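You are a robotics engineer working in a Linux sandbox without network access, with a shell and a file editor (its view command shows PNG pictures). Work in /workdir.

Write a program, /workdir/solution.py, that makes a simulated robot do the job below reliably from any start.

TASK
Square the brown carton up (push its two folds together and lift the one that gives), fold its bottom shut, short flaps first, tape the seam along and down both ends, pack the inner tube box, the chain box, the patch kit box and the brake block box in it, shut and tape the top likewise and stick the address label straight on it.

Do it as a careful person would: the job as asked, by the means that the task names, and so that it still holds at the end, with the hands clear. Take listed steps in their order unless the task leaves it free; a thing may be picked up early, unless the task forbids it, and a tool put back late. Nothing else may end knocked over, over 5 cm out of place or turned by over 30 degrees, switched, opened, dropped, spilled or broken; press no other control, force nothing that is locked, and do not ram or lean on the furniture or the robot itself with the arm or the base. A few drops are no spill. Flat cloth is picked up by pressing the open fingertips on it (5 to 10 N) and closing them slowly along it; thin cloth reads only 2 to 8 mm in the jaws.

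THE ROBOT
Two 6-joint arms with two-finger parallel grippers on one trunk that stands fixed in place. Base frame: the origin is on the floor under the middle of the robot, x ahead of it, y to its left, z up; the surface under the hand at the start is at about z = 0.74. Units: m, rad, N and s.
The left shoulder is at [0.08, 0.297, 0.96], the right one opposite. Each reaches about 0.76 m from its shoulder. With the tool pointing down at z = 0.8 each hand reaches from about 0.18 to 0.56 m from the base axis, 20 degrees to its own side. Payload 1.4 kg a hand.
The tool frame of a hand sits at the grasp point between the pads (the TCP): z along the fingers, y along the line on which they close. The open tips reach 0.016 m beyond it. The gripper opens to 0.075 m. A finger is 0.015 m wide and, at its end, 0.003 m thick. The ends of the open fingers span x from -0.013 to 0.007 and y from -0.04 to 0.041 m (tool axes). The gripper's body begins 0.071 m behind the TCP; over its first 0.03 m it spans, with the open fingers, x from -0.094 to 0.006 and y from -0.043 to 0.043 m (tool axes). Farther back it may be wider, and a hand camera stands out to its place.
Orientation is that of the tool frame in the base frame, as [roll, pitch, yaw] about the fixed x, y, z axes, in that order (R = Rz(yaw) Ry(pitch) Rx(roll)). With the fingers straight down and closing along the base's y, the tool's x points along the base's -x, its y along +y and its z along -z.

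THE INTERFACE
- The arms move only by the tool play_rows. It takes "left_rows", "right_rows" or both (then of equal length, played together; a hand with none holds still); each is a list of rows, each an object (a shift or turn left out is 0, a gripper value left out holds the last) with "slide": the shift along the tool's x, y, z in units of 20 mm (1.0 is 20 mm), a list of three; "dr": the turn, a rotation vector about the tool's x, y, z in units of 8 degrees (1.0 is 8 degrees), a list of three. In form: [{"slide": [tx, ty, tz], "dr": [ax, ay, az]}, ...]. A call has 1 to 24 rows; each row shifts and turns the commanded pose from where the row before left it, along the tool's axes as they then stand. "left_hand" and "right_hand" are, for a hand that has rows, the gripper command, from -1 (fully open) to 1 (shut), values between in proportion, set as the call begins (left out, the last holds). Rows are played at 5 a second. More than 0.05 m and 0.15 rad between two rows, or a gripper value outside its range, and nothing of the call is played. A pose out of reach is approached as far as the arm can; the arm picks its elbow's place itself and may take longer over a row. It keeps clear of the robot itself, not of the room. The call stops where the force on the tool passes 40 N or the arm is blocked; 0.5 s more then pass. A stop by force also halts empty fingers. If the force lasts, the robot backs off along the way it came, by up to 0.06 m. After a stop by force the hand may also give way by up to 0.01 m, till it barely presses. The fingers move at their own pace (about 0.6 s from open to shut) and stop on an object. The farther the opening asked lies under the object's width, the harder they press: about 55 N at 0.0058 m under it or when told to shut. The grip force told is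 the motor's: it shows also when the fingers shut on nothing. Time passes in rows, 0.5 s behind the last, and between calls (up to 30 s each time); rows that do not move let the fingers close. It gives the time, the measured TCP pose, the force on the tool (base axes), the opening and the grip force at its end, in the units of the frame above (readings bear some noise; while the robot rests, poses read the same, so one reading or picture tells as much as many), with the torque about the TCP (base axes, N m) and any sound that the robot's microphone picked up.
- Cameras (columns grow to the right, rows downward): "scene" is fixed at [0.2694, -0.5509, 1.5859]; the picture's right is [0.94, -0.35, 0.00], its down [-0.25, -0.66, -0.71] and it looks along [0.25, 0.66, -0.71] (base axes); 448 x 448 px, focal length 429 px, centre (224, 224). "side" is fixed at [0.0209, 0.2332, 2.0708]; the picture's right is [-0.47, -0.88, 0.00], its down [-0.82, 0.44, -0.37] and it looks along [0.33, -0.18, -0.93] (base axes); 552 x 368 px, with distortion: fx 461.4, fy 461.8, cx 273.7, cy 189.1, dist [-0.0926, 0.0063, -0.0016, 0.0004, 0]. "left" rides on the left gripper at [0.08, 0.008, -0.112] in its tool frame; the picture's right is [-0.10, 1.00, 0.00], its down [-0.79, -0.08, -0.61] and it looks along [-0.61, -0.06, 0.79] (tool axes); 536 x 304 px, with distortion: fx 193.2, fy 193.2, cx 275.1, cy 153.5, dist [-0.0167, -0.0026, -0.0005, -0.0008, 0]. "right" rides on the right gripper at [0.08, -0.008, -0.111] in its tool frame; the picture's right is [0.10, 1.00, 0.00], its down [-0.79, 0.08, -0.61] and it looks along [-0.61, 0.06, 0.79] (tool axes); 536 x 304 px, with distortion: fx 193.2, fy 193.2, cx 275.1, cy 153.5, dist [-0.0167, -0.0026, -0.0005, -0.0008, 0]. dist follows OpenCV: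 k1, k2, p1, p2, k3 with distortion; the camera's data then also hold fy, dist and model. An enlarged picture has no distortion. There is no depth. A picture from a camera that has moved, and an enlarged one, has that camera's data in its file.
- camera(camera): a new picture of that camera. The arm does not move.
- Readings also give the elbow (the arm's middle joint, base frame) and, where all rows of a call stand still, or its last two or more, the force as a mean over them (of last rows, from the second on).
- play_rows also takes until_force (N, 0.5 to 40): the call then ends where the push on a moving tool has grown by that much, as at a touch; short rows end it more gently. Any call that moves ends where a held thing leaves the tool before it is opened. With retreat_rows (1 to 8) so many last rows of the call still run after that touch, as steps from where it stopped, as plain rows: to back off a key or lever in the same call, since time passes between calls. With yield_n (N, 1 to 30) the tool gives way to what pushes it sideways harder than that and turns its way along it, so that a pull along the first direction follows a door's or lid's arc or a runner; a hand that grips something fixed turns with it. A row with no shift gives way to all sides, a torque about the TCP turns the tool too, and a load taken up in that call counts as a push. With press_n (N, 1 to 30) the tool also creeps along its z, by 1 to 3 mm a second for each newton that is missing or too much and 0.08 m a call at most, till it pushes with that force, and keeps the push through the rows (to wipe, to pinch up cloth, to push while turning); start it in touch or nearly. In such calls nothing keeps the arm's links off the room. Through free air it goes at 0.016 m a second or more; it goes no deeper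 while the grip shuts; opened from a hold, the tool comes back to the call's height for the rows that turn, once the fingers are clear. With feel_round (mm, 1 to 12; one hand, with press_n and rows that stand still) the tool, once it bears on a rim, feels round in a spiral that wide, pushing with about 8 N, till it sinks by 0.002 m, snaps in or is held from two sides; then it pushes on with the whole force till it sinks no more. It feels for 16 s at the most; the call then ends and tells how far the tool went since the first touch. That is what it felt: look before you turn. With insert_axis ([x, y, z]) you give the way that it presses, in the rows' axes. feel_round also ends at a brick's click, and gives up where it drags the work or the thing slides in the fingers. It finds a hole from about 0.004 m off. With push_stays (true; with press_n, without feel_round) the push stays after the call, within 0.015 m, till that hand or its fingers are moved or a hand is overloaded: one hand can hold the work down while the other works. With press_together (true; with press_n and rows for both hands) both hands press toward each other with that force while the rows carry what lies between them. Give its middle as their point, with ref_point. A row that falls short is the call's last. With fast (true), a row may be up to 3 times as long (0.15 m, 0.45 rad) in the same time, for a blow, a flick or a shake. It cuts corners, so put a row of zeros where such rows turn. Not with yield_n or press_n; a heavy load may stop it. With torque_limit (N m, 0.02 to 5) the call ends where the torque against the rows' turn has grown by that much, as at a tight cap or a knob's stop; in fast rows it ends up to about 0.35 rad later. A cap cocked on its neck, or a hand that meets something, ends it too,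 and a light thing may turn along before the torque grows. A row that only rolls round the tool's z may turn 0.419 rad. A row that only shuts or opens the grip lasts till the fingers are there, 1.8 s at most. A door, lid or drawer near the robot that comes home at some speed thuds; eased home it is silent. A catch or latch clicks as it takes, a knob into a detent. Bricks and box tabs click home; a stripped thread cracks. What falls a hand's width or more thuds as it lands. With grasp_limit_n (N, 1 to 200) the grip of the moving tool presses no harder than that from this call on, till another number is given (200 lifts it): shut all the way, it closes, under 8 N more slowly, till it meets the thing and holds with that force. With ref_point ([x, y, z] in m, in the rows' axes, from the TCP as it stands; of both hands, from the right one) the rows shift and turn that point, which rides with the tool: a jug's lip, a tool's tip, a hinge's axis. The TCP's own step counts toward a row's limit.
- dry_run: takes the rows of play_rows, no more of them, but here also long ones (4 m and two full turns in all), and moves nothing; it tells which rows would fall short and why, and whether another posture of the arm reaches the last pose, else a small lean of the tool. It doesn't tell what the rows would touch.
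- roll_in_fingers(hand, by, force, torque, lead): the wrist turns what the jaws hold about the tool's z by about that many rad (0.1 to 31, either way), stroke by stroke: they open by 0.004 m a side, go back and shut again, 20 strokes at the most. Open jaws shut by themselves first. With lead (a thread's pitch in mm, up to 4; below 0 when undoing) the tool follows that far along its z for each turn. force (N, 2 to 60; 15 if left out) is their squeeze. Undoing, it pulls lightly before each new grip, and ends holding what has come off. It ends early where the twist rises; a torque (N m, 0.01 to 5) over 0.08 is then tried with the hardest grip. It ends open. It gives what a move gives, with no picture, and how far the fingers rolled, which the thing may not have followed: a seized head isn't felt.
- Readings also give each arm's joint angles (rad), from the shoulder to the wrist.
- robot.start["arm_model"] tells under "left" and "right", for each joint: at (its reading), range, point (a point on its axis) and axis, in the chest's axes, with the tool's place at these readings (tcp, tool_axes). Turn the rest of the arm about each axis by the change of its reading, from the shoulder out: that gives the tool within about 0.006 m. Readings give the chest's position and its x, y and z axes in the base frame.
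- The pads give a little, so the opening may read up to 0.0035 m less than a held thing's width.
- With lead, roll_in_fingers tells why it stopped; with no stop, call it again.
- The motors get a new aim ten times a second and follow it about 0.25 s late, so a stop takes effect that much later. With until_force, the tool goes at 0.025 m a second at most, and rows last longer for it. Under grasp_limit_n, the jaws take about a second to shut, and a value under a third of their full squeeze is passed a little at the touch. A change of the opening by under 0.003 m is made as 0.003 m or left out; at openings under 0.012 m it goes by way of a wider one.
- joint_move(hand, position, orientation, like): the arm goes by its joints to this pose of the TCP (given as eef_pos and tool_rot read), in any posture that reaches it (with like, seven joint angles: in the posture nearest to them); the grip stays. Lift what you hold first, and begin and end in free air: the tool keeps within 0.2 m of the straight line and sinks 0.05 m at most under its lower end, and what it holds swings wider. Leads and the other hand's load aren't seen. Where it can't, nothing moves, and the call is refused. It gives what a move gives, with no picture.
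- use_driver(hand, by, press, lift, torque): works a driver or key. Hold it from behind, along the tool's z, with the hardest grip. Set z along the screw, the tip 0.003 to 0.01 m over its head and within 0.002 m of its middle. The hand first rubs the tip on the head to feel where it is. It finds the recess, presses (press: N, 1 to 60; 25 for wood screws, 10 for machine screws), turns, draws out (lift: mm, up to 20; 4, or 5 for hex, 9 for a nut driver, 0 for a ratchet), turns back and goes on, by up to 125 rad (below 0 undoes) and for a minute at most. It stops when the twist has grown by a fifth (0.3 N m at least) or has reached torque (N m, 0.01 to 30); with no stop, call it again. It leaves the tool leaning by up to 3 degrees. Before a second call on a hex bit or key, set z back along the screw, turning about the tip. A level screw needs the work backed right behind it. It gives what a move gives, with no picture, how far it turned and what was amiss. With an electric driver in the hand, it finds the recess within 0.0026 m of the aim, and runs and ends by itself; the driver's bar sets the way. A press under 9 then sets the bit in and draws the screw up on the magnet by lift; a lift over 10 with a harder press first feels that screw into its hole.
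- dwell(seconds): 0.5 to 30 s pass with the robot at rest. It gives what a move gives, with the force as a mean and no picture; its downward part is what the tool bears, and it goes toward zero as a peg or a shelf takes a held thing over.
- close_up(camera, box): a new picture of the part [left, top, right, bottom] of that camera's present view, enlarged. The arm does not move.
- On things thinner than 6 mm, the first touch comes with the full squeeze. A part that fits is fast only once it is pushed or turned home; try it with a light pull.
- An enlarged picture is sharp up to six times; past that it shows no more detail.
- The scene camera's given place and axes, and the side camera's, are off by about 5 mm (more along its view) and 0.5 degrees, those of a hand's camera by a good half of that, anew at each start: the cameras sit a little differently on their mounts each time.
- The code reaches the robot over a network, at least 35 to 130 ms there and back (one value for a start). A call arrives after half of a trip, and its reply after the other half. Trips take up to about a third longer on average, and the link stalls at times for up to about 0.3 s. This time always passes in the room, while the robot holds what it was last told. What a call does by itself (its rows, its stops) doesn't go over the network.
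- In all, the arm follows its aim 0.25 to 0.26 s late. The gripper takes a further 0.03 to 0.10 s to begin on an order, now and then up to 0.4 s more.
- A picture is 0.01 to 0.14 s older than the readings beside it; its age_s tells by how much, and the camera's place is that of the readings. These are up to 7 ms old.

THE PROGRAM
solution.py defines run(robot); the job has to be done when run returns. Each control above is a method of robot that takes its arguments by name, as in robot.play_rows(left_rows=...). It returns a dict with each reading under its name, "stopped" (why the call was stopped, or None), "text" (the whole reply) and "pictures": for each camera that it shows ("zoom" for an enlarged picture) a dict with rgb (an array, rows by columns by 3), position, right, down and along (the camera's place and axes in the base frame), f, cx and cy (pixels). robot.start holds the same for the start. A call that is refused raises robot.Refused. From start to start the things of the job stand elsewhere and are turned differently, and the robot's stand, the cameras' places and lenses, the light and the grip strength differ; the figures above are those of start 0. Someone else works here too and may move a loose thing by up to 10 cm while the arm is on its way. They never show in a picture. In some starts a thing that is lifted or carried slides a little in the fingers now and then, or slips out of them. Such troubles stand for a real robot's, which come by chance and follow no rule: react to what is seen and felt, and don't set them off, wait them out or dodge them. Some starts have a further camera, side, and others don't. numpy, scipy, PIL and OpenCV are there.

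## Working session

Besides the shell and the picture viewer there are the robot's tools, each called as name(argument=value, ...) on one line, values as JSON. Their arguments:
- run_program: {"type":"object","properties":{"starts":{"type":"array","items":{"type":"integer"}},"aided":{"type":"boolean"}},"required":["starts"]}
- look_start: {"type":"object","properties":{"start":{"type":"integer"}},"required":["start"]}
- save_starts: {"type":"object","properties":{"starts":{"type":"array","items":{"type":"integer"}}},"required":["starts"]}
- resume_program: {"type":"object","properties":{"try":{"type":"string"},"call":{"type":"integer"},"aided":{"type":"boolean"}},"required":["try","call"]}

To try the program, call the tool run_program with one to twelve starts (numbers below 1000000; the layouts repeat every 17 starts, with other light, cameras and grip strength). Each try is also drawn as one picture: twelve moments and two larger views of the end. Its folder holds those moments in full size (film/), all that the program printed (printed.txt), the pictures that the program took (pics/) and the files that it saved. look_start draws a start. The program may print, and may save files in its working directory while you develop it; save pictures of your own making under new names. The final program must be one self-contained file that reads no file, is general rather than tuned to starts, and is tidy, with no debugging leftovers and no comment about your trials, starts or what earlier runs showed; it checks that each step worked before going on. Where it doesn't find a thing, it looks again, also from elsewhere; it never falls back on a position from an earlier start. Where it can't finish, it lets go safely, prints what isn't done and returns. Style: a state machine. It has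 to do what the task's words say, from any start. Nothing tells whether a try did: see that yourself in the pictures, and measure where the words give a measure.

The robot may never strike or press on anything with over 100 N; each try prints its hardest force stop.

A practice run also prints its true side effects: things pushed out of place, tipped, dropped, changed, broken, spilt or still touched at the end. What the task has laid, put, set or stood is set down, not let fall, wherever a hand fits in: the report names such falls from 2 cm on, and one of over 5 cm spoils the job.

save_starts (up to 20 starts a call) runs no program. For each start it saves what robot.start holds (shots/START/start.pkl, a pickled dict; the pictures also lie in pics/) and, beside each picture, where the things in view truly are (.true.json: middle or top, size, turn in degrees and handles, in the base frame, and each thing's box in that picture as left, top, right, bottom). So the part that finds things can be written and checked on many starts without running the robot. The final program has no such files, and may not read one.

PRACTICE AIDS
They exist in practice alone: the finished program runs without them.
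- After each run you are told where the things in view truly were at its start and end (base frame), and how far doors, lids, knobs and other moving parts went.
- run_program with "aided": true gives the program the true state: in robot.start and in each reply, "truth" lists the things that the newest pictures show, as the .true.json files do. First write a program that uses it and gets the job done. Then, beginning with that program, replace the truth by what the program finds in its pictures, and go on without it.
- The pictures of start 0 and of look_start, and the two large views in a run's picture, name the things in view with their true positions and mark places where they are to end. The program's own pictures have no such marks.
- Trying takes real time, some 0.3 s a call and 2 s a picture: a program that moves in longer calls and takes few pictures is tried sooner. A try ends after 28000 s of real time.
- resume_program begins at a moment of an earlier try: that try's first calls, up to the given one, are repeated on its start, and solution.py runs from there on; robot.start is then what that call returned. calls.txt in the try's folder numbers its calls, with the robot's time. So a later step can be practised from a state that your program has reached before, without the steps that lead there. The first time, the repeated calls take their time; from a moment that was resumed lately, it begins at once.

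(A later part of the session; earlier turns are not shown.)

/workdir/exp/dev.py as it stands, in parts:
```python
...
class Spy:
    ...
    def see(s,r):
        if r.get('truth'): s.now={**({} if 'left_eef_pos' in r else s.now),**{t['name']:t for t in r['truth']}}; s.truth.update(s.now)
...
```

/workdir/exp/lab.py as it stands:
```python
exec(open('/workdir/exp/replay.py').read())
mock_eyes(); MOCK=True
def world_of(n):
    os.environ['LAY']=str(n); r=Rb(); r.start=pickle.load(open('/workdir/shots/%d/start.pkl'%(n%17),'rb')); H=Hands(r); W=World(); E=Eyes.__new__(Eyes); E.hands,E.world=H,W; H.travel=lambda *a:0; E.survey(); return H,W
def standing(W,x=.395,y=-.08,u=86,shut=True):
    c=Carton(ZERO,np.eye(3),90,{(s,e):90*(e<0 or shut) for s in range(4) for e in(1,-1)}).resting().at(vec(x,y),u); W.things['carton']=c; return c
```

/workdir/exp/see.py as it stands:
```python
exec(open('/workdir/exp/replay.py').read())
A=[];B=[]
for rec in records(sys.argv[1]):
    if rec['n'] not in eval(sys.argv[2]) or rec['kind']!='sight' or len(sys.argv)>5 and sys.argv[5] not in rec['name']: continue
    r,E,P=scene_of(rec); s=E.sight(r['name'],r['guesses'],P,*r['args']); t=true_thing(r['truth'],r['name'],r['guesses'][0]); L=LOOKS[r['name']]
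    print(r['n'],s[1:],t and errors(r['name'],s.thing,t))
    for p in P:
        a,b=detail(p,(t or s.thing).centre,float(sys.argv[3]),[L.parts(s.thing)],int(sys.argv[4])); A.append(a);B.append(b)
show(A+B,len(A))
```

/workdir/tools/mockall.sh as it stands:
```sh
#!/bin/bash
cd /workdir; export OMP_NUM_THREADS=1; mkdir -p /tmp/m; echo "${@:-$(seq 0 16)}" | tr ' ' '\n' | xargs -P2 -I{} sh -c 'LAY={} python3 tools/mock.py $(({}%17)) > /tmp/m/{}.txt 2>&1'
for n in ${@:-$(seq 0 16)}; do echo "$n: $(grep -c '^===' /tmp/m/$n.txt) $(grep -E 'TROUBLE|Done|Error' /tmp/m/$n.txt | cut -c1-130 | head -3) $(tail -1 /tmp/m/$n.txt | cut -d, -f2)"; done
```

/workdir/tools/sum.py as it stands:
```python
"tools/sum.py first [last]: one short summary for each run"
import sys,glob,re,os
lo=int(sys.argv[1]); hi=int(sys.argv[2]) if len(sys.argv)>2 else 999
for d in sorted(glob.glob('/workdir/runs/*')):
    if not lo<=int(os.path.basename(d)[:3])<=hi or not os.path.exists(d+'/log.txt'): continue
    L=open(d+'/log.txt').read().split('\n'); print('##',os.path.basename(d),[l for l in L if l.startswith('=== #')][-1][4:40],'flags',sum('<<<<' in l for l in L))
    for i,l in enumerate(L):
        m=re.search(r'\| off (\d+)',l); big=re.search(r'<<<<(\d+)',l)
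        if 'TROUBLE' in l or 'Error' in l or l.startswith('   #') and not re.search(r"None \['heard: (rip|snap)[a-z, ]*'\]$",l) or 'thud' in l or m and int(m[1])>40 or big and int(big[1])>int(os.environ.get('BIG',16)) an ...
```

run_program(starts=[100,101,102,103], aided=true)

```text
start 100: the program ran to its end; ended at 728 s after 419 calls; force stops 0; side effects: spares gun is still touched; picture: runs/094_start100/film.png
truly, at the start (base frame, m): brown carton middle [0.5, -0.09, 0.742], turned -90.0 degrees; inner tube box middle [0.452, 0.116, 0.761], turned 168.0 degrees; brown carton inside top [0.455, -0.09, 0.823], turned -90.0 degrees; chain box middle [0.586, 0.09, 0.755], turned 106.0 degrees; patch kit box middle [0.56, 0.218, 0.752], turned -93.0 degrees; brake block box middle [0.494, 0.295, 0.755], turned 16.0 degrees; address label middle [0.675, 0.14, 0.815], turned -90.0 degrees; brown carton left bottom flap middle [0.413, -0.06, 0.748], turned to 0.0 degrees (shut 90.0, open 0.0); brown carton front bottom flap middle [0.409, -0.09, 0.742], turned to 0.0 degrees (shut 90.0, open 0.0); brown carton back bottom flap middle [0.409, -0.25, 0.751], turned to 0.0 degrees (shut 90.0, open 0.0); brown carton left wall middle [0.5, -0.06, 0.748], turned to 2.0 degrees (shut 90.0, open 0.0); brown carton right bottom flap middle [0.413, -0.28, 0.745], turned to -0.0 degrees (shut 90.0, open 0.0); brown carton back wall middle [0.5, -0.25, 0.751], turned to 178.0 degrees (shut 90.0, open 0.0); brown carton right wall middle [0.5, -0.28, 0.745], turned to 2.0 degrees (shut 90.0, open 0.0); brown carton left top flap middle [0.587, -0.06, 0.748], turned to 0.0 degrees (shut 90.0, open 0.0); brown carton front top flap middle [0.591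, -0.09, 0.742], turned to 0.0 degrees (shut 90.0, open 0.0)
truly, at the end (base frame, m): brown carton middle [0.382, 0.235, 0.888], turned -29.0 degrees; inner tube box middle [0.515, 0.267, 0.761], turned -173.0 degrees; chain box middle [0.6, 0.153, 0.755], turned 134.0 degrees; patch kit box middle [0.592, 0.323, 0.752], turned -129.0 degrees; brake block box middle [0.491, 0.312, 0.755], turned 7.0 degrees; address label middle [0.675, 0.14, 0.815], turned -90.0 degrees; red tape gun middle [0.317, 0.25, 1.214], turned -60.0 degrees; brown carton front bottom flap middle [0.371, 0.249, 0.977], turned to 9.1 degrees (shut 90.0, open 0.0); brown carton left bottom flap middle [0.354, 0.343, 0.924], turned to 85.5 degrees (shut 90.0, open 0.0); brown carton back bottom flap middle [0.439, 0.356, 0.964], turned to 49.1 degrees (shut 90.0, open 0.0); brown carton right bottom flap middle [0.478, 0.277, 0.948], turned to 88.6 degrees (shut 90.0, open 0.0); brown carton left wall middle [0.328, 0.359, 0.868], turned to 88.1 degrees (shut 90.0, open 0.0); brown carton back wall middle [0.466, 0.376, 0.888], turned to 91.9 degrees (shut 90.0, open 0.0); brown carton right wall middle [0.52, 0.252, 0.908], turned to 88.1 degrees (shut 90.0, open 0.0); door middle [-0.099, 0.472, 0.999], turned to 0.0 degrees (shut 0.0, open 100.0); brown carton left top flap middle [0.342, 0.351, 0.782], turned to 0.9 degrees (shut 90.0, open 0.0)
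truly, parts that move: brown carton left bottom flap turns from 90 (shut) to 0 (open) degrees: 0 at the start, 0 to 114.4 on the way, 85.5 at the end; brown carton front bottom flap turns from 90 (shut) to 0 (open) degrees: 0 at the start, -3.7 to 90.3 on the way, 9.1 at the end; brown carton back bottom flap turns from 90 (shut) to 0 (open) degrees: 0 at the start, -1.9 to 90.3 on the way, 49.1 at the end; brown carton left wall turns from 90 (shut) to 0 (open) degrees: 2 at the start, 2 to 135 on the way, 88.1 at the end; brown carton right bottom flap turns from 90 (shut) to 0 (open) degrees: -0 at the start, -0.1 to 108.4 on the way, 88.6 at the end; brown carton back wall turns from 90 (shut) to 0 (open) degrees: 178 at the start, 45 to 178 on the way, 91.9 at the end; brown carton right wall turns from 90 (shut) to 0 (open) degrees: 2 at the start, 2 to 135 on the way, 88.1 at the end; brown carton left top flap turns from 90 (shut) to 0 (open) degrees: 0 at the start, -0.3 to 0.9 on the way, 0.9 at the end
open_up neither fold gives
tape a move was cut short: out of reach
take_stock the left arm would run into the robot
take_stock a move was cut short: out of reach
take_stock the left arm would run into the robot

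start 101: the program ran to its end; ended at 1837 s after 1014 calls; force stops 1, the hardest at 40 N; side effects: spares gun is still touched; picture: runs/094_start101/film.png
truly, at the start (base frame, m): brown carton middle [0.449, -0.021, 0.742], turned -65.0 degrees; inner tube box middle [0.378, 0.254, 0.761], turned 150.0 degrees; brown carton inside top [0.409, -0.04, 0.823], turned -65.0 degrees; chain box middle [0.381, 0.375, 0.755], turned 108.0 degrees; patch kit box middle [0.529, 0.236, 0.752], turned -152.0 degrees; brake block box middle [0.656, 0.364, 0.755], turned 73.0 degrees; address label middle [0.687, 0.215, 0.815], turned -97.0 degrees; brown carton left bottom flap middle [0.357, -0.031, 0.748], turned to 0.0 degrees (shut 90.0, open 0.0); brown carton front bottom flap middle [0.367, -0.06, 0.742], turned to 0.0 degrees (shut 90.0, open 0.0); brown carton left wall middle [0.436, 0.007, 0.748], turned to 2.0 degrees (shut 90.0, open 0.0); brown carton back bottom flap middle [0.435, -0.204, 0.751], turned to 0.0 degrees (shut 90.0, open 0.0); brown carton right bottom flap middle [0.451, -0.23, 0.745], turned to -0.0 degrees (shut 90.0, open 0.0); brown carton back wall middle [0.517, -0.165, 0.751], turned to 178.0 degrees (shut 90.0, open 0.0); brown carton left top flap middle [0.515, 0.044, 0.748], turned to 0.0 degrees (shut 90.0, open 0.0); brown carton front top flap middle [0.532, 0.018, 0.742], turned to 0.0 degrees (shut 90.0, open 0.0); brown carton back top flap middle [0.6, -0.126, 0.751], turned to 0.0 degrees (shut 90.0, open 0.0)
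truly, at the end (base frame, m): brown carton middle [0.543, 0.158, 0.792], turned -103.0 degrees; inner tube box middle [0.45, 0.132, 0.768], turned 77.0 degrees; brown carton inside top [0.464, 0.177, 0.748], turned -103.0 degrees; chain box middle [0.473, 0.23, 0.762], turned 77.0 degrees; patch kit box middle [0.454, 0.121, 0.801], turned 78.0 degrees; brake block box middle [0.475, 0.227, 0.792], turned 77.0 degrees; address label middle [0.687, 0.215, 0.815], turned -97.0 degrees; red tape gun middle [0.446, 0.141, 0.941], turned -101.0 degrees; brown carton back top flap middle [0.423, 0.183, 0.843], turned to 89.9 degrees (shut 90.0, open 0.0); brown carton left top flap middle [0.48, 0.244, 0.839], turned to 89.7 degrees (shut 90.0, open 0.0); brown carton front top flap middle [0.503, 0.167, 0.843], turned to 89.9 degrees (shut 90.0, open 0.0); brown carton right wall middle [0.437, 0.067, 0.792], turned to 88.8 degrees (shut 90.0, open 0.0); brown carton right top flap middle [0.446, 0.106, 0.839], turned to 89.7 degrees (shut 90.0, open 0.0); brown carton back wall middle [0.383, 0.193, 0.792], turned to 91.2 degrees (shut 90.0, open 0.0); brown carton left wall middle [0.489, 0.284, 0.792], turned to 88.8 degrees (shut 90.0, open 0.0); brown carton left bottom flap middle [0.48, 0.244, 0.745], turned to 89.7 degrees (shut 90.0, open 0.0)
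truly, parts that move: brown carton left bottom flap turns from 90 (shut) to 0 (open) degrees: 0 at the start, 0 to 116.6 on the way, 89.7 at the end; brown carton front bottom flap turns from 90 (shut) to 0 (open) degrees: 0 at the start, 0 to 90.3 on the way, 90 at the end; brown carton left wall turns from 90 (shut) to 0 (open) degrees: 2 at the start, 2 to 135 on the way, 88.8 at the end; brown carton back bottom flap turns from 90 (shut) to 0 (open) degrees: 0 at the start, -0.6 to 90.3 on the way, 90 at the end; brown carton right bottom flap turns from 90 (shut) to 0 (open) degrees: -0 at the start, -0 to 110.9 on the way, 89.7 at the end; brown carton back wall turns from 90 (shut) to 0 (open) degrees: 178 at the start, 45 to 178 on the way, 91.2 at the end; brown carton left top flap turns from 90 (shut) to 0 (open) degrees: 0 at the start, -0.9 to 111.9 on the way, 89.7 at the end; brown carton front top flap turns from 90 (shut) to 0 (open) degrees: 0 at the start, -2.8 to 90.3 on the way, 89.9 at the end
check_tape the tape is not on all the way
tape a move was cut short: out of reach
tape a move was cut short: stopped in row 3 (left hand): the force on the tool passed its limit at 40 N (the readings are from after the stop); the commanded pose is now the measured one
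tape a move was cut short: stopped in row 6 (right hand): the held thing left the tool; the commanded pose is now the measured one
tape the left arm would run into the robot

start 102: the program ran to its end; ended at 1061 s after 426 calls; force stops 0; side effects: none; picture: runs/094_start102/film.png
truly, at the start (base frame, m): brown carton middle [0.45, 0.01, 0.742], turned -90.0 degrees; inner tube box middle [0.333, 0.246, 0.761], turned 156.0 degrees; brown carton inside top [0.405, 0.01, 0.823], turned -90.0 degrees; chain box middle [0.392, 0.388, 0.755], turned 113.0 degrees; patch kit box middle [0.627, 0.092, 0.752], turned 46.0 degrees; brake block box middle [0.491, 0.398, 0.755], turned 154.0 degrees; address label middle [0.625, 0.24, 0.815], turned -90.0 degrees; red tape gun middle [0.498, -0.383, 0.769], turned 5.0 degrees; brown carton right bottom flap middle [0.362, -0.18, 0.745], turned to -0.0 degrees (shut 90.0, open 0.0); brown carton left bottom flap middle [0.363, 0.04, 0.748], turned to 0.0 degrees (shut 90.0, open 0.0); brown carton back bottom flap middle [0.359, -0.15, 0.751], turned to 0.0 degrees (shut 90.0, open 0.0); brown carton left wall middle [0.45, 0.04, 0.748], turned to 2.0 degrees (shut 90.0, open 0.0); brown carton front bottom flap middle [0.359, 0.01, 0.742], turned to 0.0 degrees (shut 90.0, open 0.0); brown carton back wall middle [0.45, -0.15, 0.751], turned to 178.0 degrees (shut 90.0, open 0.0); brown carton left top flap middle [0.537, 0.04, 0.748], turned to 0.0 degrees (shut 90.0, open 0.0); label feeder middle [0.651, 0.24, 0.777], turned -90.0 degrees
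truly, at the end (base frame, m): brown carton middle [0.377, -0.14, 0.871], turned -21.0 degrees; inner tube box middle [0.333, 0.246, 0.761], turned 156.0 degrees; brown carton inside top [0.406, -0.063, 0.916], turned -21.0 degrees; chain box middle [0.392, 0.388, 0.755], turned 113.0 degrees; patch kit box middle [0.627, 0.092, 0.752], turned 46.0 degrees; brake block box middle [0.491, 0.398, 0.755], turned 154.0 degrees; address label middle [0.625, 0.24, 0.815], turned -90.0 degrees; brown carton front bottom flap middle [0.377, -0.139, 0.963], turned to 0.2 degrees (shut 90.0, open 0.0); brown carton left bottom flap middle [0.336, -0.047, 0.959], turned to 0.1 degrees (shut 90.0, open 0.0); brown carton right bottom flap middle [0.544, -0.128, 0.959], turned to 0.9 degrees (shut 90.0, open 0.0); brown carton left wall middle [0.336, -0.047, 0.871], turned to 59.2 degrees (shut 90.0, open 0.0); brown carton back bottom flap middle [0.503, -0.037, 0.963], turned to 0.0 degrees (shut 90.0, open 0.0)
truly, parts that move: brown carton right bottom flap turns from 90 (shut) to 0 (open) degrees: -0 at the start, -0 to 1 on the way, 0.9 at the end; brown carton left bottom flap turns from 90 (shut) to 0 (open) degrees: 0 at the start, 0 to 0.1 on the way, 0.1 at the end; brown carton back bottom flap turns from 90 (shut) to 0 (open) degrees: 0 at the start, 0 to 0 on the way, 0 at the end; brown carton left wall turns from 90 (shut) to 0 (open) degrees: 2 at the start, 2 to 135 on the way, 59.2 at the end; brown carton front bottom flap turns from 90 (shut) to 0 (open) degrees: 0 at the start, 0 to 0.2 on the way, 0.2 at the end; brown carton back wall turns from 90 (shut) to 0 (open) degrees: 178 at the start, 45 to 178 on the way, 120.8 at the end; brown carton left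 top flap turns from 90 (shut) to 0 (open) degrees: 0 at the start, 0 to 0.1 on the way, 0.1 at the end; brown carton front top flap turns from 90 (shut) to 0 (open) degrees: 0 at the start, 0 to 1.4 on the way, 0.4 at the end
stand_up no posture serves to work on the carton
stand_up no posture serves to work on the carton
stand_up no posture serves to work on the carton
stand_up no posture serves to work on the carton
stand_up no posture serves to work on the carton

start 103: the program ran to its end; ended at 1186 s after 616 calls; force stops 0; side effects: spares carton back bottom is still touched; spares carton front bottom is still touched; picture: runs/094_start103/film.png
truly, at the start (base frame, m): brown carton middle [0.352, -0.032, 0.742], turned -91.0 degrees; inner tube box middle [0.38, 0.218, 0.761], turned 26.0 degrees; brown carton inside top [0.307, -0.031, 0.823], turned -91.0 degrees; chain box middle [0.356, 0.404, 0.755], turned 135.0 degrees; patch kit box middle [0.491, 0.152, 0.752], turned -108.0 degrees; brake block box middle [0.466, 0.344, 0.755], turned -97.0 degrees; address label middle [0.599, 0.276, 0.815], turned -95.0 degrees; brown carton left bottom flap middle [0.265, 0.0, 0.748], turned to 0.0 degrees (shut 90.0, open 0.0); brown carton front bottom flap middle [0.26, -0.03, 0.742], turned to 0.0 degrees (shut 90.0, open 0.0); brown carton left wall middle [0.352, -0.002, 0.748], turned to 2.0 degrees (shut 90.0, open 0.0); brown carton back bottom flap middle [0.257, -0.19, 0.751], turned to 0.0 degrees (shut 90.0, open 0.0); brown carton left top flap middle [0.44, -0.004, 0.748], turned to 0.0 degrees (shut 90.0, open 0.0); brown carton back wall middle [0.348, -0.192, 0.751], turned to 178.0 degrees (shut 90.0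, open 0.0); brown carton front top flap middle [0.443, -0.034, 0.742], turned to 0.0 degrees (shut 90.0, open 0.0); brown carton right bottom flap middle [0.26, -0.22, 0.745], turned to -0.0 degrees (shut 90.0, open 0.0); brown carton right wall middle [0.348, -0.222, 0.745], turned to 2.0 degrees (shut 90.0, open 0.0)
truly, at the end (base frame, m): brown carton middle [0.322, -0.087, 0.871], turned -94.0 degrees; inner tube box middle [0.362, 0.26, 0.761], turned 52.0 degrees; brown carton inside top [0.403, -0.092, 0.916], turned -94.0 degrees; chain box middle [0.356, 0.404, 0.755], turned 135.0 degrees; patch kit box middle [0.536, 0.288, 0.752], turned -122.0 degrees; brake block box middle [0.466, 0.344, 0.755], turned -97.0 degrees; address label middle [0.599, 0.276, 0.815], turned -95.0 degrees; brown carton left bottom flap middle [0.409, -0.02, 0.918], turned to 90.0 degrees (shut 90.0, open 0.0); brown carton left wall middle [0.411, 0.021, 0.871], turned to 91.0 degrees (shut 90.0, open 0.0); brown carton back bottom flap middle [0.445, -0.092, 0.922], turned to 90.0 degrees (shut 90.0, open 0.0); brown carton front bottom flap middle [0.362, -0.09, 0.922], turned to 90.3 degrees (shut 90.0, open 0.0); red tape gun middle [0.432, -0.497, 0.769], turned 57.0 degrees; brown carton back wall middle [0.485, -0.094, 0.871], turned to 89.0 degrees (shut 90.0, open 0.0); brown carton left top flap middle [0.41, 0.02, 0.784], turned to 1.4 degrees (shut 90.0, open 0.0); brown carton right bottom flap middle [0.398, -0.162, 0.918], turned to 90.0 degrees (shut 90.0, open 0.0); brown carton back top flap middle [0.482, -0.094, 0.78], turned to 4.8 degrees (shut 90.0, open 0.0)
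truly, parts that move: brown carton left bottom flap turns from 90 (shut) to 0 (open) degrees: 0 at the start, 0 to 115.9 on the way, 90 at the end; brown carton front bottom flap turns from 90 (shut) to 0 (open) degrees: 0 at the start, -18.7 to 90.3 on the way, 90.3 at the end; brown carton left wall turns from 90 (shut) to 0 (open) degrees: 2 at the start, 2 to 135 on the way, 91 at the end; brown carton back bottom flap turns from 90 (shut) to 0 (open) degrees: 0 at the start, -14.2 to 90.3 on the way, 90 at the end; brown carton left top flap turns from 90 (shut) to 0 (open) degrees: 0 at the start, 0 to 1.5 on the way, 1.4 at the end; brown carton back wall turns from 90 (shut) to 0 (open) degrees: 178 at the start, 45 to 178 on the way, 89 at the end; brown carton front top flap turns from 90 (shut) to 0 (open) degrees: 0 at the start, -5 to 4 on the way, -0.5 at the end; brown carton right bottom flap turns from 90 (shut) to 0 (open) degrees: -0 at the start, -0 to 114.3 on the way, 90 at the end
fold_long_flaps no posture serves to bend a flap
tape a move was cut short: stopped in row 6 (right hand): the held thing left the tool; the commanded pose is now the measured one
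tape no posture serves to brace the carton
check_tape the tape is not on all the way
tape a move was cut short: stopped in row 10 (right hand): the held thing left the tool; the commanded pose is now the measured one
```

```bash
cd /workdir; python3 tools/sum.py 94
```

```text
## 094_start100 #418 take_stock t=726 cpu=131  flags 31
   #48 take_in chain box [0.58  0.092 0.755] -76 | off 346 slrl 7.46/0.37 2s -6 +2 +0 yaw-2.0 <<<<9
   #48 take_in brake block box [ 0.777 -0.182  0.755] -90 | off 537 slrl 1.48/0.01 2s +283 -477 +0 yaw+74.2 <<<<665
   #178 open_up carton 0.437 -0.081 0.747 u72 z0.00 th2  | off 45 slr 5.53/0.04 1s -7 +2 +0 yaw-0.2 th+0
   #182 open_up carton 0.433 -0.072 0.747 u70 z-0.00 th2  | off 51 slr 5.44/0.07 1s -8 -2 -2 yaw-0.5 th-1  <<<<9
   #210 open_up carton 0.435 -0.014 0.747 u60 z-0.00 th2  | off 44 slr 4.19/0.13 1s -8 -5 -1 yaw+1.5 th-4  <<<<12
   TROUBLE neither fold gives #210 ['open_up:1971']
   #231 take_stock inner tube box [0.508 0.217 0.761] -22 | off 130 lslr 4.58/0.01 1s -4 +3 +0 yaw-1.1
   #231 take_stock chain box [0.582 0.133 0.755] -38 | off 108 lslr 3.27/0.33 1s -17 -13 +0 yaw+1.0 <<<<23
   #231 take_stock patch kit box [0.573 0.255 0.752] -112 | off 72 lslr 1.59/0.14 1s -5 +2 +0 yaw-0.7
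   #408 tape carton 0.358 0.342 1.054 u177 z-0.96 th88 T0=-11 B0=85 T1=6 B1=50 T2=-3 B3=-4 | off 18 sl 0.09/2.15 1s +39 -424 -183 yaw+84.1 th+1 B0+5 B1+31 B3+92 <<<<590
   #411 None ['right hand out of reach, approached as far as the arm can: row 17 (row 17: the arm would meet the other arm; short by 0.004 m and 0.017 rad)']
   #412 refused it found no way there; nothing moved
   #413 refused it found no way there; nothing moved
   TROUBLE a move was cut short: out of reach #413 ['tape:2151', 'move:1152']
   #414 None ['heard: thud']
   TROUBLE the left arm would run into the robot #415 ['take_stock:1760', 'let_go:1871', 'stand_back:1824', 'travel:1206']
   #416 None ['left hand out of reach, approached as far as the arm can: row 5 (row 5: joint 4 at its end (1 is at the shoulder); short by 0.013 m and 0.017 rad)']
   #417 refused it found no way there; nothing moved
   #418 refused it found no way there; nothing moved
   TROUBLE a move was cut short: out of reach #418 ['take_stock:1760', 'let_go:1870', 'draw_back:1194', 'move:1152']
   TROUBLE the left arm would run into the robot #419 ['take_stock:1760', 'let_go:1871', 'stand_back:1824', 'travel:1206']
## 094_start101 #974 tape t=1763 cpu=204  flags 14
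   TROUBLE the tape is not on all the way #293 ['check_tape:2167']
   #359 tape carton 0.417 0.007 0.871 u83 z-1.00 th89 T1=4 | off 115 sl 2.17/0.08 1s +15 -0 -1 yaw-9.5 th+1 B1-5 T2-4 <<<<29
   #362 None ['right hand out of reach, approached as far as the arm can: row 1 (row 1: the arm is stretched; short by 0.008 m and 0.035 rad)']
   TROUBLE a move was cut short: out of reach #364 ['tape:2151', 'move:1152']
   #399 take_stock carton 0.453 0.182 0.871 u98 z-1.00 th89 T1=4 | off 206 lslr 8.39/0.10 3s +1 +1 -0 yaw+0.3 th-0
   #399 take_stock inner tube box [0.345 0.355 0.761] -93 | off 218 lslr 1.79/0.73 1s -23 +28 +0 yaw+81.6 <<<<158
   #399 take_stock patch kit box [0.523 0.233 0.752] -151 | off 0 lslr 0.00/0.00 1s -15 -86 +0 yaw+64.8 <<<<184
   #459 stopped in row 3 (left hand): the force on the tool passed its limit at 40 N (the readings are from after the stop); the commanded pose is now the measured one []
   TROUBLE a move was cut short: stopped in row 3 (left hand): the force on the tool passed its limit at 40 N (the readings are from after the stop); the commanded pose is now th
   #710 pack chain box [0.401 0.009 0.762] -93 | off 35 sr 0.60/0.07 0s +1 +38 +0 yaw-0.8 <<<<40
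   #907 stopped in row 6 (right hand): the held thing left the tool; the commanded pose is now the measured one []
   TROUBLE a move was cut short: stopped in row 6 (right hand): the held thing left the tool; the commanded pose is now the measured one #909 ['tape:2142', 'move:1152']
   #930 take_stock carton 0.406 -0.085 0.792 u86 z1.00 th89 T1=52 T3=53 | off 5 lslr 14.94/0.25 1s +1 +0 +0 yaw-0.3 th+0 T1+4 T3+35 <<<<35
   #1006 tape carton 0.419 -0.013 0.792 u78 z1.00 th89 | off 81 sl 1.15/0.02 0s +1 +4 -0 yaw+0.5 th+1
   #1014 tape carton 0.458 0.173 0.792 u77 z1.00 th89 | off 191 sl 0.33/0.01 0s +1 +0 +0 yaw-0.5 th+1 T1-3 T3-4
   TROUBLE the left arm would run into the robot #1014 ['tape:2152', 'approach:1814', 'travel:1206']
## 094_start102 #426 stand_up t=1061 cpu=409  flags 9
   #47 take_in chain box [0.388 0.395 0.755] -68 | off 565 slrl 5.79/0.38 3s -4 +7 +0 yaw-1.1 <<<<9
   #143 carry carton 0.413 -0.075 0.871 u116 z-1.00 th62 B1=-2 | off 32 slr 7.32/0.30 2s -22 -4 -1 yaw-11.2 th+10 B1-4 B2-3 B3+7 <<<<39
   #158 carry carton 0.359 -0.079 0.871 u118 z-1.00 th58 B3=3 | off 74 slr 8.55/0.09 2s -3 +1 -0 yaw-0.4 th+1 T2+4
   #172 carry carton 0.361 -0.080 0.871 u119 z-1.00 th59  | off 72 slr 8.63/0.08 2s -3 +1 -1 yaw-0.4 th+1 T2+3
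   #184 carry carton 0.361 -0.077 0.871 u118 z-1.00 th57  | off 72 slr 8.71/0.09 2s -3 +2 -1 yaw-0.5 th+1 T2+3
   #198 carry carton 0.359 -0.080 0.871 u118 z-1.00 th58 B3=2 | off 72 slr 8.76/0.09 2s -3 +1 -1 yaw-0.4 th+1 T2+3
   #211 carry carton 0.362 -0.079 0.871 u119 z-1.00 th57 B3=2 | off 71 slr 8.66/0.07 2s -3 +1 -1 yaw-0.4 th+1 T2+4
   #223 carry carton 0.359 -0.078 0.871 u119 z-1.00 th58  | off 73 slr 8.68/0.08 2s -3 +2 -1 yaw-0.4 th+1 T2+4
   #237 carry carton 0.362 -0.080 0.871 u119 z-1.00 th58 B3=2 | off 71 slr 8.57/0.09 2s -3 +1 -1 yaw-0.3 th+1 T2+4
   #250 carry carton 0.361 -0.078 0.871 u118 z-1.00 th58  | off 70 slr 8.65/0.08 2s -3 +2 -1 yaw-0.4 th+1 T2+4
   #264 carry carton 0.362 -0.081 0.871 u119 z-1.00 th59  | off 71 slr 8.60/0.08 2s -4 +1 -1 yaw-0.3 th+1 T2+3
   #276 carry carton 0.361 -0.076 0.871 u117 z-1.00 th57  | off 70 slr 8.72/0.08 2s -3 +1 -1 yaw-0.3 th+1 T2+4
   #290 carry carton 0.363 -0.081 0.871 u120 z-1.00 th58  | off 72 slr 8.51/0.09 2s -3 +1 -1 yaw-0.3 th+1 T2+4
   #303 carry carton 0.404 -0.082 0.871 u134 z-1.00 th57  | off 58 slr 9.66/0.08 2s -4 +1 -1 yaw-0.9 th+2
   #316 carry carton 0.404 -0.082 0.871 u135 z-1.00 th58 T1=2 | off 57 slr 9.68/0.07 2s -4 +1 -1 yaw-0.9 th+2
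   #329 carry carton 0.407 -0.082 0.871 u133 z-1.00 th58  | off 57 slr 9.70/0.08 2s -4 +1 -1 yaw-0.8 th+2
   #343 carry carton 0.392 -0.080 0.871 u140 z-1.00 th57  | off 79 slr 9.48/0.08 2s -3 +2 -1 yaw-0.9 th+2
   #356 carry carton 0.440 -0.088 0.871 u159 z-1.00 th59  | off 137 slr 10.12/0.10 2s -4 +2 -1 yaw-0.3 th+1
   TROUBLE no posture serves to work on the carton #356 ['stand_up:2054', 'best_of:572']
   TROUBLE no posture serves to work on the carton #375 ['stand_up:2054', 'best_of:572']
   TROUBLE no posture serves to work on the carton #392 ['stand_up:2054', 'best_of:572']
   TROUBLE no posture serves to work on the carton #409 ['stand_up:2054', 'best_of:572']
   TROUBLE no posture serves to work on the carton #426 ['stand_up:2054', 'best_of:572']
## 094_start103 #601 tape t=1161 cpu=191  flags 16
   #48 take_in brake block box [ 0.629 -0.053  0.755] -96 | off 377 slrl 3.80/0.10 3s +167 -399 +0 yaw+0.5 <<<<434
   TROUBLE no posture serves to bend a flap #169 ['fold_long_flaps:2101', 'pinch:2091', 'approach:1812', '<lambda>:2091', 'best_of:572']
   #280 stopped in row 6 (right hand): the held thing left the tool; the commanded pose is now the measured one []
   TROUBLE a move was cut short: stopped in row 6 (right hand): the held thing left the tool; the commanded pose is now the measured one #282 ['tape:2142', 'move:1152']
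   #303 take_stock carton 0.328 -0.075 0.871 u75 z-1.00 th89 T0=-10 T1=6 B1=53 T3=-5 B3=53 | off 99 lslr 12.02/1.30 5s +2 -1 -1 yaw-0.1 th-0 T0+6 B1+35 T3+6 B3+37 <<<<37
   #412 tape carton 0.420 0.029 0.871 u75 z-1.00 th90 T1=6 | off 131 sl 2.23/0.03 1s +2 +2 -1 yaw-0.6 th-0 B3-5
   #420 tape carton 0.441 0.168 0.875 u58 z-1.00 th91 T1=5 T2=-3 | off 152 sl 1.35/0.36 1s -7 -15 -5 yaw-0.4 th-2 T1+3 B3-12 <<<<18
   TROUBLE no posture serves to brace the carton #420 ['tape:2152', 'approach:1812', '<lambda>:2152', 'best_of:572']
   #457 take_stock inner tube box [0.36  0.262 0.761] -129 | off 91 lslr 2.01/0.02 1s +2 +0 +0 yaw-0.7
   #457 take_stock patch kit box [0.486 0.151 0.752] -108 | off 0 lslr 0.00/0.00 1s -45 -139 +0 yaw+13.8 <<<<167
   TROUBLE the tape is not on all the way #568 ['check_tape:2167']
   #588 take_stock carton 0.399 -0.088 0.871 u87 z-1.00 th91 T0=3 T1=6 | off 2 lslr 14.57/0.50 3s +7 +11 -1 yaw-2.7 th-1 B0+3 B1-3 B2+11 <<<<17
   #614 stopped in row 10 (right hand): the held thing left the tool; the commanded pose is now the measured one []
   TROUBLE a move was cut short: stopped in row 10 (right hand): the held thing left the tool; the commanded pose is now the measured one #616 ['tape:2143', 'approach:1814', 'tra
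```

```bash
cd /workdir
awk '/=== #2[0-9][0-9] tape/,/=== #4[0-9][0-9]/' runs/094_start101/log.txt | sed -E 's/ [TB][0-9]=(8[7-9]|90)\b//g' | grep -v "take_stock .* box" | cut -c1-170 | head -60
```

```text
=== #218 tape t=408 cpu=89 
#227 take_gun gun [ 0.498 -0.494  0.769] 35 | off 2 slr 0.76/0.03 1s -2 -0 +0 yaw+0.8 
#239 tape carton 0.403 -0.086 0.871 u87 z-1.00 th89 T2=-4 T3=-3 | off 1 sl 3.45/0.08 1s +1 +4 -1 yaw+0.4 th-1 T0-9 <<<<9
#242 held gun slid [ 1. -2. -2.] [-0.2  1.2 -0.6] -0 -4 +0 yaw-3.4 tilt-0.7 | +3 -1 +1 yaw+3.5 tilt+0.5 |
   #247 None ['heard: rip, rip, rip']
   #248 None ['heard: rip']
#253 tape carton 0.402 -0.086 0.871 u87 z-1.00 th89 T0=-9 T3=-3 | off 2 sl 2.82/0.03 0s +2 +3 -1 yaw-0.0 th-0  
   #254 None ['heard: rip, rip, rip']
   #255 None ['heard: rip, rip']
#262 tape carton 0.400 -0.086 0.871 u87 z-1.00 th89 T0=-9 T1=2 | off 2 sl 4.50/0.05 0s +2 +2 -1 yaw-0.1 th-0  
   #264 None ['heard: rip, rip']
   #267 None ['heard: snap']
#272 held gun slid [ 2. -0. -0.] [-0.  -0.1  0.2] -0 -1 -2 yaw-0.3 tilt+0.8 | -2 -2 -2 yaw-0.1 tilt+0.8 |
#282 put_down gun [ 0.497 -0.494  0.769] 35 | off 2 sr 0.83/0.03 0s -1 +0 +0 yaw+1.2 
=== #282 check_tape t=526 cpu=97 
#290 check_tape carton 0.399 -0.086 0.871 u87 z-1.00 th89 T1=3 | off 2 slr 7.02/0.15 2s +2 +2 -1 yaw-0.4 th-0 T0-4 T3-4 
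TROUBLE the tape is not on all the way #293 ['check_tape:2167']
l [0.391 0.213 0.975] err [-1  0 -1] dq [ 0.   0.4  0.3 -1.4 -0.3  1. ] F [-1.3  1.   1.4] w 0.0000
r [ 0.279 -0.264  1.041] err [0 3 2] dq [-1.5 -0.5  0.2 -0.2  1.9 -0.7] F [14.7  0.9 -3.4] w 0.0459
=== #293 take_stock t=549 cpu=100 
#314 take_stock carton 0.399 -0.086 0.871 u87 z-1.00 th89 T0=-4 T1=4 T3=-3 | off 1 lslr 15.70/0.15 1s +2 +0 -1 yaw-0.3 th+0 T0+3 
#314 take_stock gun [ 0.495 -0.495  0.769] 36 | off 3 lslr 4.06/0.05 0s  
=== #314 hold_seam t=611 cpu=106 
#327 hold_seam carton 0.399 -0.086 0.871 u87 z-1.00 th89 | off 4 slr 5.05/0.25 1s +3 +4 -1 yaw-0.1 th-1 T1+3 
=== #327 tape t=631 cpu=107 
#335 take_gun gun [ 0.496 -0.494  0.769] 36 | off 1 slr 0.88/0.04 1s -2 +0 +0 yaw+2.2 
#348 tape carton 0.399 -0.086 0.871 u87 z-1.00 th89 T1=4 T2=-3 | off 2 sl 3.40/0.09 1s +2 +5 -1 yaw+0.3 th-1  
#351 held gun slid [ 1. -2. -1.] [-0.1 -0.4 -0.9] +1 -4 +0 yaw-4.5 tilt-0.5 | +1 -0 +1 yaw-6.6 tilt-0.9 |
   #353 None ['heard: rip, rip']
#359 tape carton 0.417 0.007 0.871 u83 z-1.00 th89 T1=4 | off 115 sl 2.17/0.08 1s +15 -0 -1 yaw-9.5 th+1 B1-5 T2-4 <<<<29
   #360 None ['heard: snap']
   #362 None ['right hand out of reach, approached as far as the arm can: row 1 (row 1: the arm is stretched; short by 0.008 m and 0.035 rad)']
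TROUBLE a move was cut short: out of reach #364 ['tape:2151', 'move:1152']
l [0.273 0.303 1.19 ] err [0 0 0] dq [0. 0. 0. 0. 0. 0.] F [0. 0. 0.] w 0.0000
r [0.443 0.223 1.057] err [0 0 0] dq [0. 0. 0. 0. 0. 0.] F [-0.   0.  -1.9] w 0.0219
=== #364 take_stock t=703 cpu=114 
#370 held gun slid [ 1. -1. -1.] [-0.1  0.3 -0.2] -2 -1 +1 yaw-0.1 tilt+1.1 | -2 -3 +0 yaw-0.3 tilt+1.0 |
#380 put_down gun [ 0.498 -0.489  0.769] 39 | off 10 sr 1.11/0.03 0s -1 +0 +0 yaw+0.6 
#399 take_stock carton 0.453 0.182 0.871 u98 z-1.00 th89 T1=4 | off 206 lslr 8.39/0.10 3s +1 +1 -0 yaw+0.3 th-0  
#399 take_stock gun [ 0.495 -0.49   0.769] 37 | off 6 lslr 2.73/0.02 0s  
=== #399 stand_up t=776 cpu=124 
#408 carry carton 0.453 0.182 0.871 u98 z-1.00 th89 T1=4 | off 2 slr 4.96/0.07 0s +0 +2 -0 yaw-0.0 th-0  
#415 carry carton 0.405 -0.073 0.871 u88 z-1.00 th89 T1=4 T3=2 | off 14 slr 5.18/0.04 1s +2 +2 -1 yaw+0.1 th-1  
=== #415 hold_seam t=817 cpu=131 
```

```bash
cd /workdir; grep -h "held " runs/094*/log.txt | grep -v stopped | cut -c1-150; grep -h common runs/094*/log.txt
```

```text
#64 held gun slid [0. 0. 0.] [0. 0. 0.] -11 +0 +3 yaw-1.9 tilt+0.5 | -11 +0 +3 yaw-1.9 tilt+0.5 |
#397 held gun slid [-0.  0. -1.] [-0.1 -0.5  0.4] -5 +3 +6 yaw-9.2 tilt-1.5 | -5 +2 +6 yaw-11.8 tilt-1.9 |
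#64 held gun slid [-1. -0. -1.] [-0.1  1.4  0.7] -1 -1 +0 yaw-0.5 tilt+0.4 | -3 -1 +1 yaw+0.1 tilt+1.4 |
#242 held gun slid [ 1. -2. -2.] [-0.2  1.2 -0.6] -0 -4 +0 yaw-3.4 tilt-0.7 | +3 -1 +1 yaw+3.5 tilt+0.5 |
#272 held gun slid [ 2. -0. -0.] [-0.  -0.1  0.2] -0 -1 -2 yaw-0.3 tilt+0.8 | -2 -2 -2 yaw-0.1 tilt+0.8 |
#351 held gun slid [ 1. -2. -1.] [-0.1 -0.4 -0.9] +1 -4 +0 yaw-4.5 tilt-0.5 | +1 -0 +1 yaw-6.6 tilt-0.9 |
#370 held gun slid [ 1. -1. -1.] [-0.1  0.3 -0.2] -2 -1 +1 yaw-0.1 tilt+1.1 | -2 -3 +0 yaw-0.3 tilt+1.0 |
#454 held gun slid [-1. -1.  1.] [-0.1  0.2 -0.5] -18 -1 +0 yaw-56.3 tilt-14.9 | -18 +0 -1 yaw-55.4 tilt-14.8 |
#468 held gun slid [ 1. -1. -1.] [-0.3 -3.2 -2. ] -2 -0 +18 yaw-0.6 tilt-14.5 | +0 -3 +20 yaw-2.6 tilt-11.3 |
#531 held gun slid [ 0.  0. -3.] [-0.   3.3  0.1] -6 +1 -2 yaw-23.7 tilt-4.5 | +0 +1 -1 yaw-7.2 tilt-1.2 |
#559 held gun slid [ 2. -1. -0.] [-0.2  0.1 -0.3] -1 +1 +0 yaw-0.8 tilt-0.7 | -2 -2 +0 yaw-1.1 tilt-0.8 |
#635 held inner tube box slid [  2.  -2. -10.] [ 0.3  6.8 -0.2] -0 +9 +9 yaw-1.7 tilt-4.7 | +2 -1 -0 yaw-1.8 tilt+1.5 |
#665 held chain box slid [-0. -0. -0.] [-0.  -0.3 -0. ] +1 +1 +0 yaw-0.0 tilt-0.6 | +1 +1 +0 yaw-0.1 tilt-0.5 |
#698 held chain box slid [-3.  0.  0.] [-0.1  1.9  0.2] -1 +5 +1 yaw+0.7 tilt-1.6 | -1 +2 -1 yaw+0.8 tilt+0.3 |
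#734 held patch kit box slid [-1. -1. -1.] [-0.   0.2 -0. ] -1 -1 +3 yaw-1.2 tilt+0.5 | +0 -2 +2 yaw-1.2 tilt+0.7 |
#777 held brake block box slid [0. 0. 0.] [0. 0. 0.] -3 +6 -2 yaw+0.1 tilt-0.5 | -3 +6 -2 yaw+0.1 tilt-0.5 |
#808 held brake block box slid [ 0. -0. -0.] [-0. -0.  0.] -1 +3 -2 yaw-0.0 tilt+0.2 | -1 +3 -2 yaw-0.0 tilt+0.2 |
#996 held gun slid [-0. -1. -2.] [-0.1 -0.6 -0.5] -1 +0 +2 yaw-3.8 tilt-1.0 | +1 +1 +1 yaw-7.0 tilt-1.6 |
#61 held gun slid [0. 0. 0.] [0. 0. 0.] -7 -1 +3 yaw-0.9 tilt+0.2 | -7 -1 +3 yaw-0.9 tilt+0.2 |
#64 held gun slid [-0.  0. -0.] [ 0.  -0.4 -0.7] -3 -2 +1 yaw-0.7 tilt+0.2 | -2 -3 +1 yaw-1.3 tilt+0.4 |
#314 held gun slid [-1.  0. -1.] [ 0.  -1.4 -0.7] -6 -0 +2 yaw+0.3 tilt+0.3 | -6 -2 -1 yaw-0.3 tilt+1.3 |
#404 held gun slid [-5. -1. -3.] [-0.1 -0.5 -0. ] -4 -1 +2 yaw-24.2 tilt-4.8 | -1 -1 -2 yaw-27.0 tilt-5.3 |
#428 held gun slid [ 2. -1. -2.] [-0.1  1.   0. ] -3 -1 +6 yaw-0.3 tilt-7.0 | -4 -3 +4 yaw-0.3 tilt-6.1 |
#516 held gun slid [-3. -0. -2.] [-0.1 -2.2 -0. ] -1 -4 +1 yaw-6.2 tilt-0.8 | -1 -5 -2 yaw-17.4 tilt-2.9 |
#547 held gun slid [ 3. -3. -2.] [-0.1 -0.4 -1.9] -2 +4 +2 yaw+0.2 tilt-2.1 | -2 -2 +1 yaw-1.6 tilt-2.6 |
common [0. 0. 0.] edge 0.310 wall 0.430 [-0.7  0.9 -0.3 -0.4  0.4 -5.9] [ 0.1  0.4 -1.3  4.4 -1.6 -0.7]
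common [-4.887 -2.176  0.   ] edge 0.260 wall 0.525 [-0.6 -0.3  0.1  0.   1.  -0.9] [ 0.4 -0.1 -0.5 -0.5 -1.5  2.5]
common [0. 0. 0.] edge 0.265 wall 0.530 [ 0.5  0.3 -0.6 -1.8 -3.1  2.5] [ 0.1  0.4 -0.6 -3.8 -0.2 -4.1]
common [-4.756  2.118  0.   ] edge 0.215 wall 0.530 [-0.1 -0.1  0.6 -0.7 -1.4 -0.5] [-0.7 -0.1 -0.   2.3  1.6  1. ]
```

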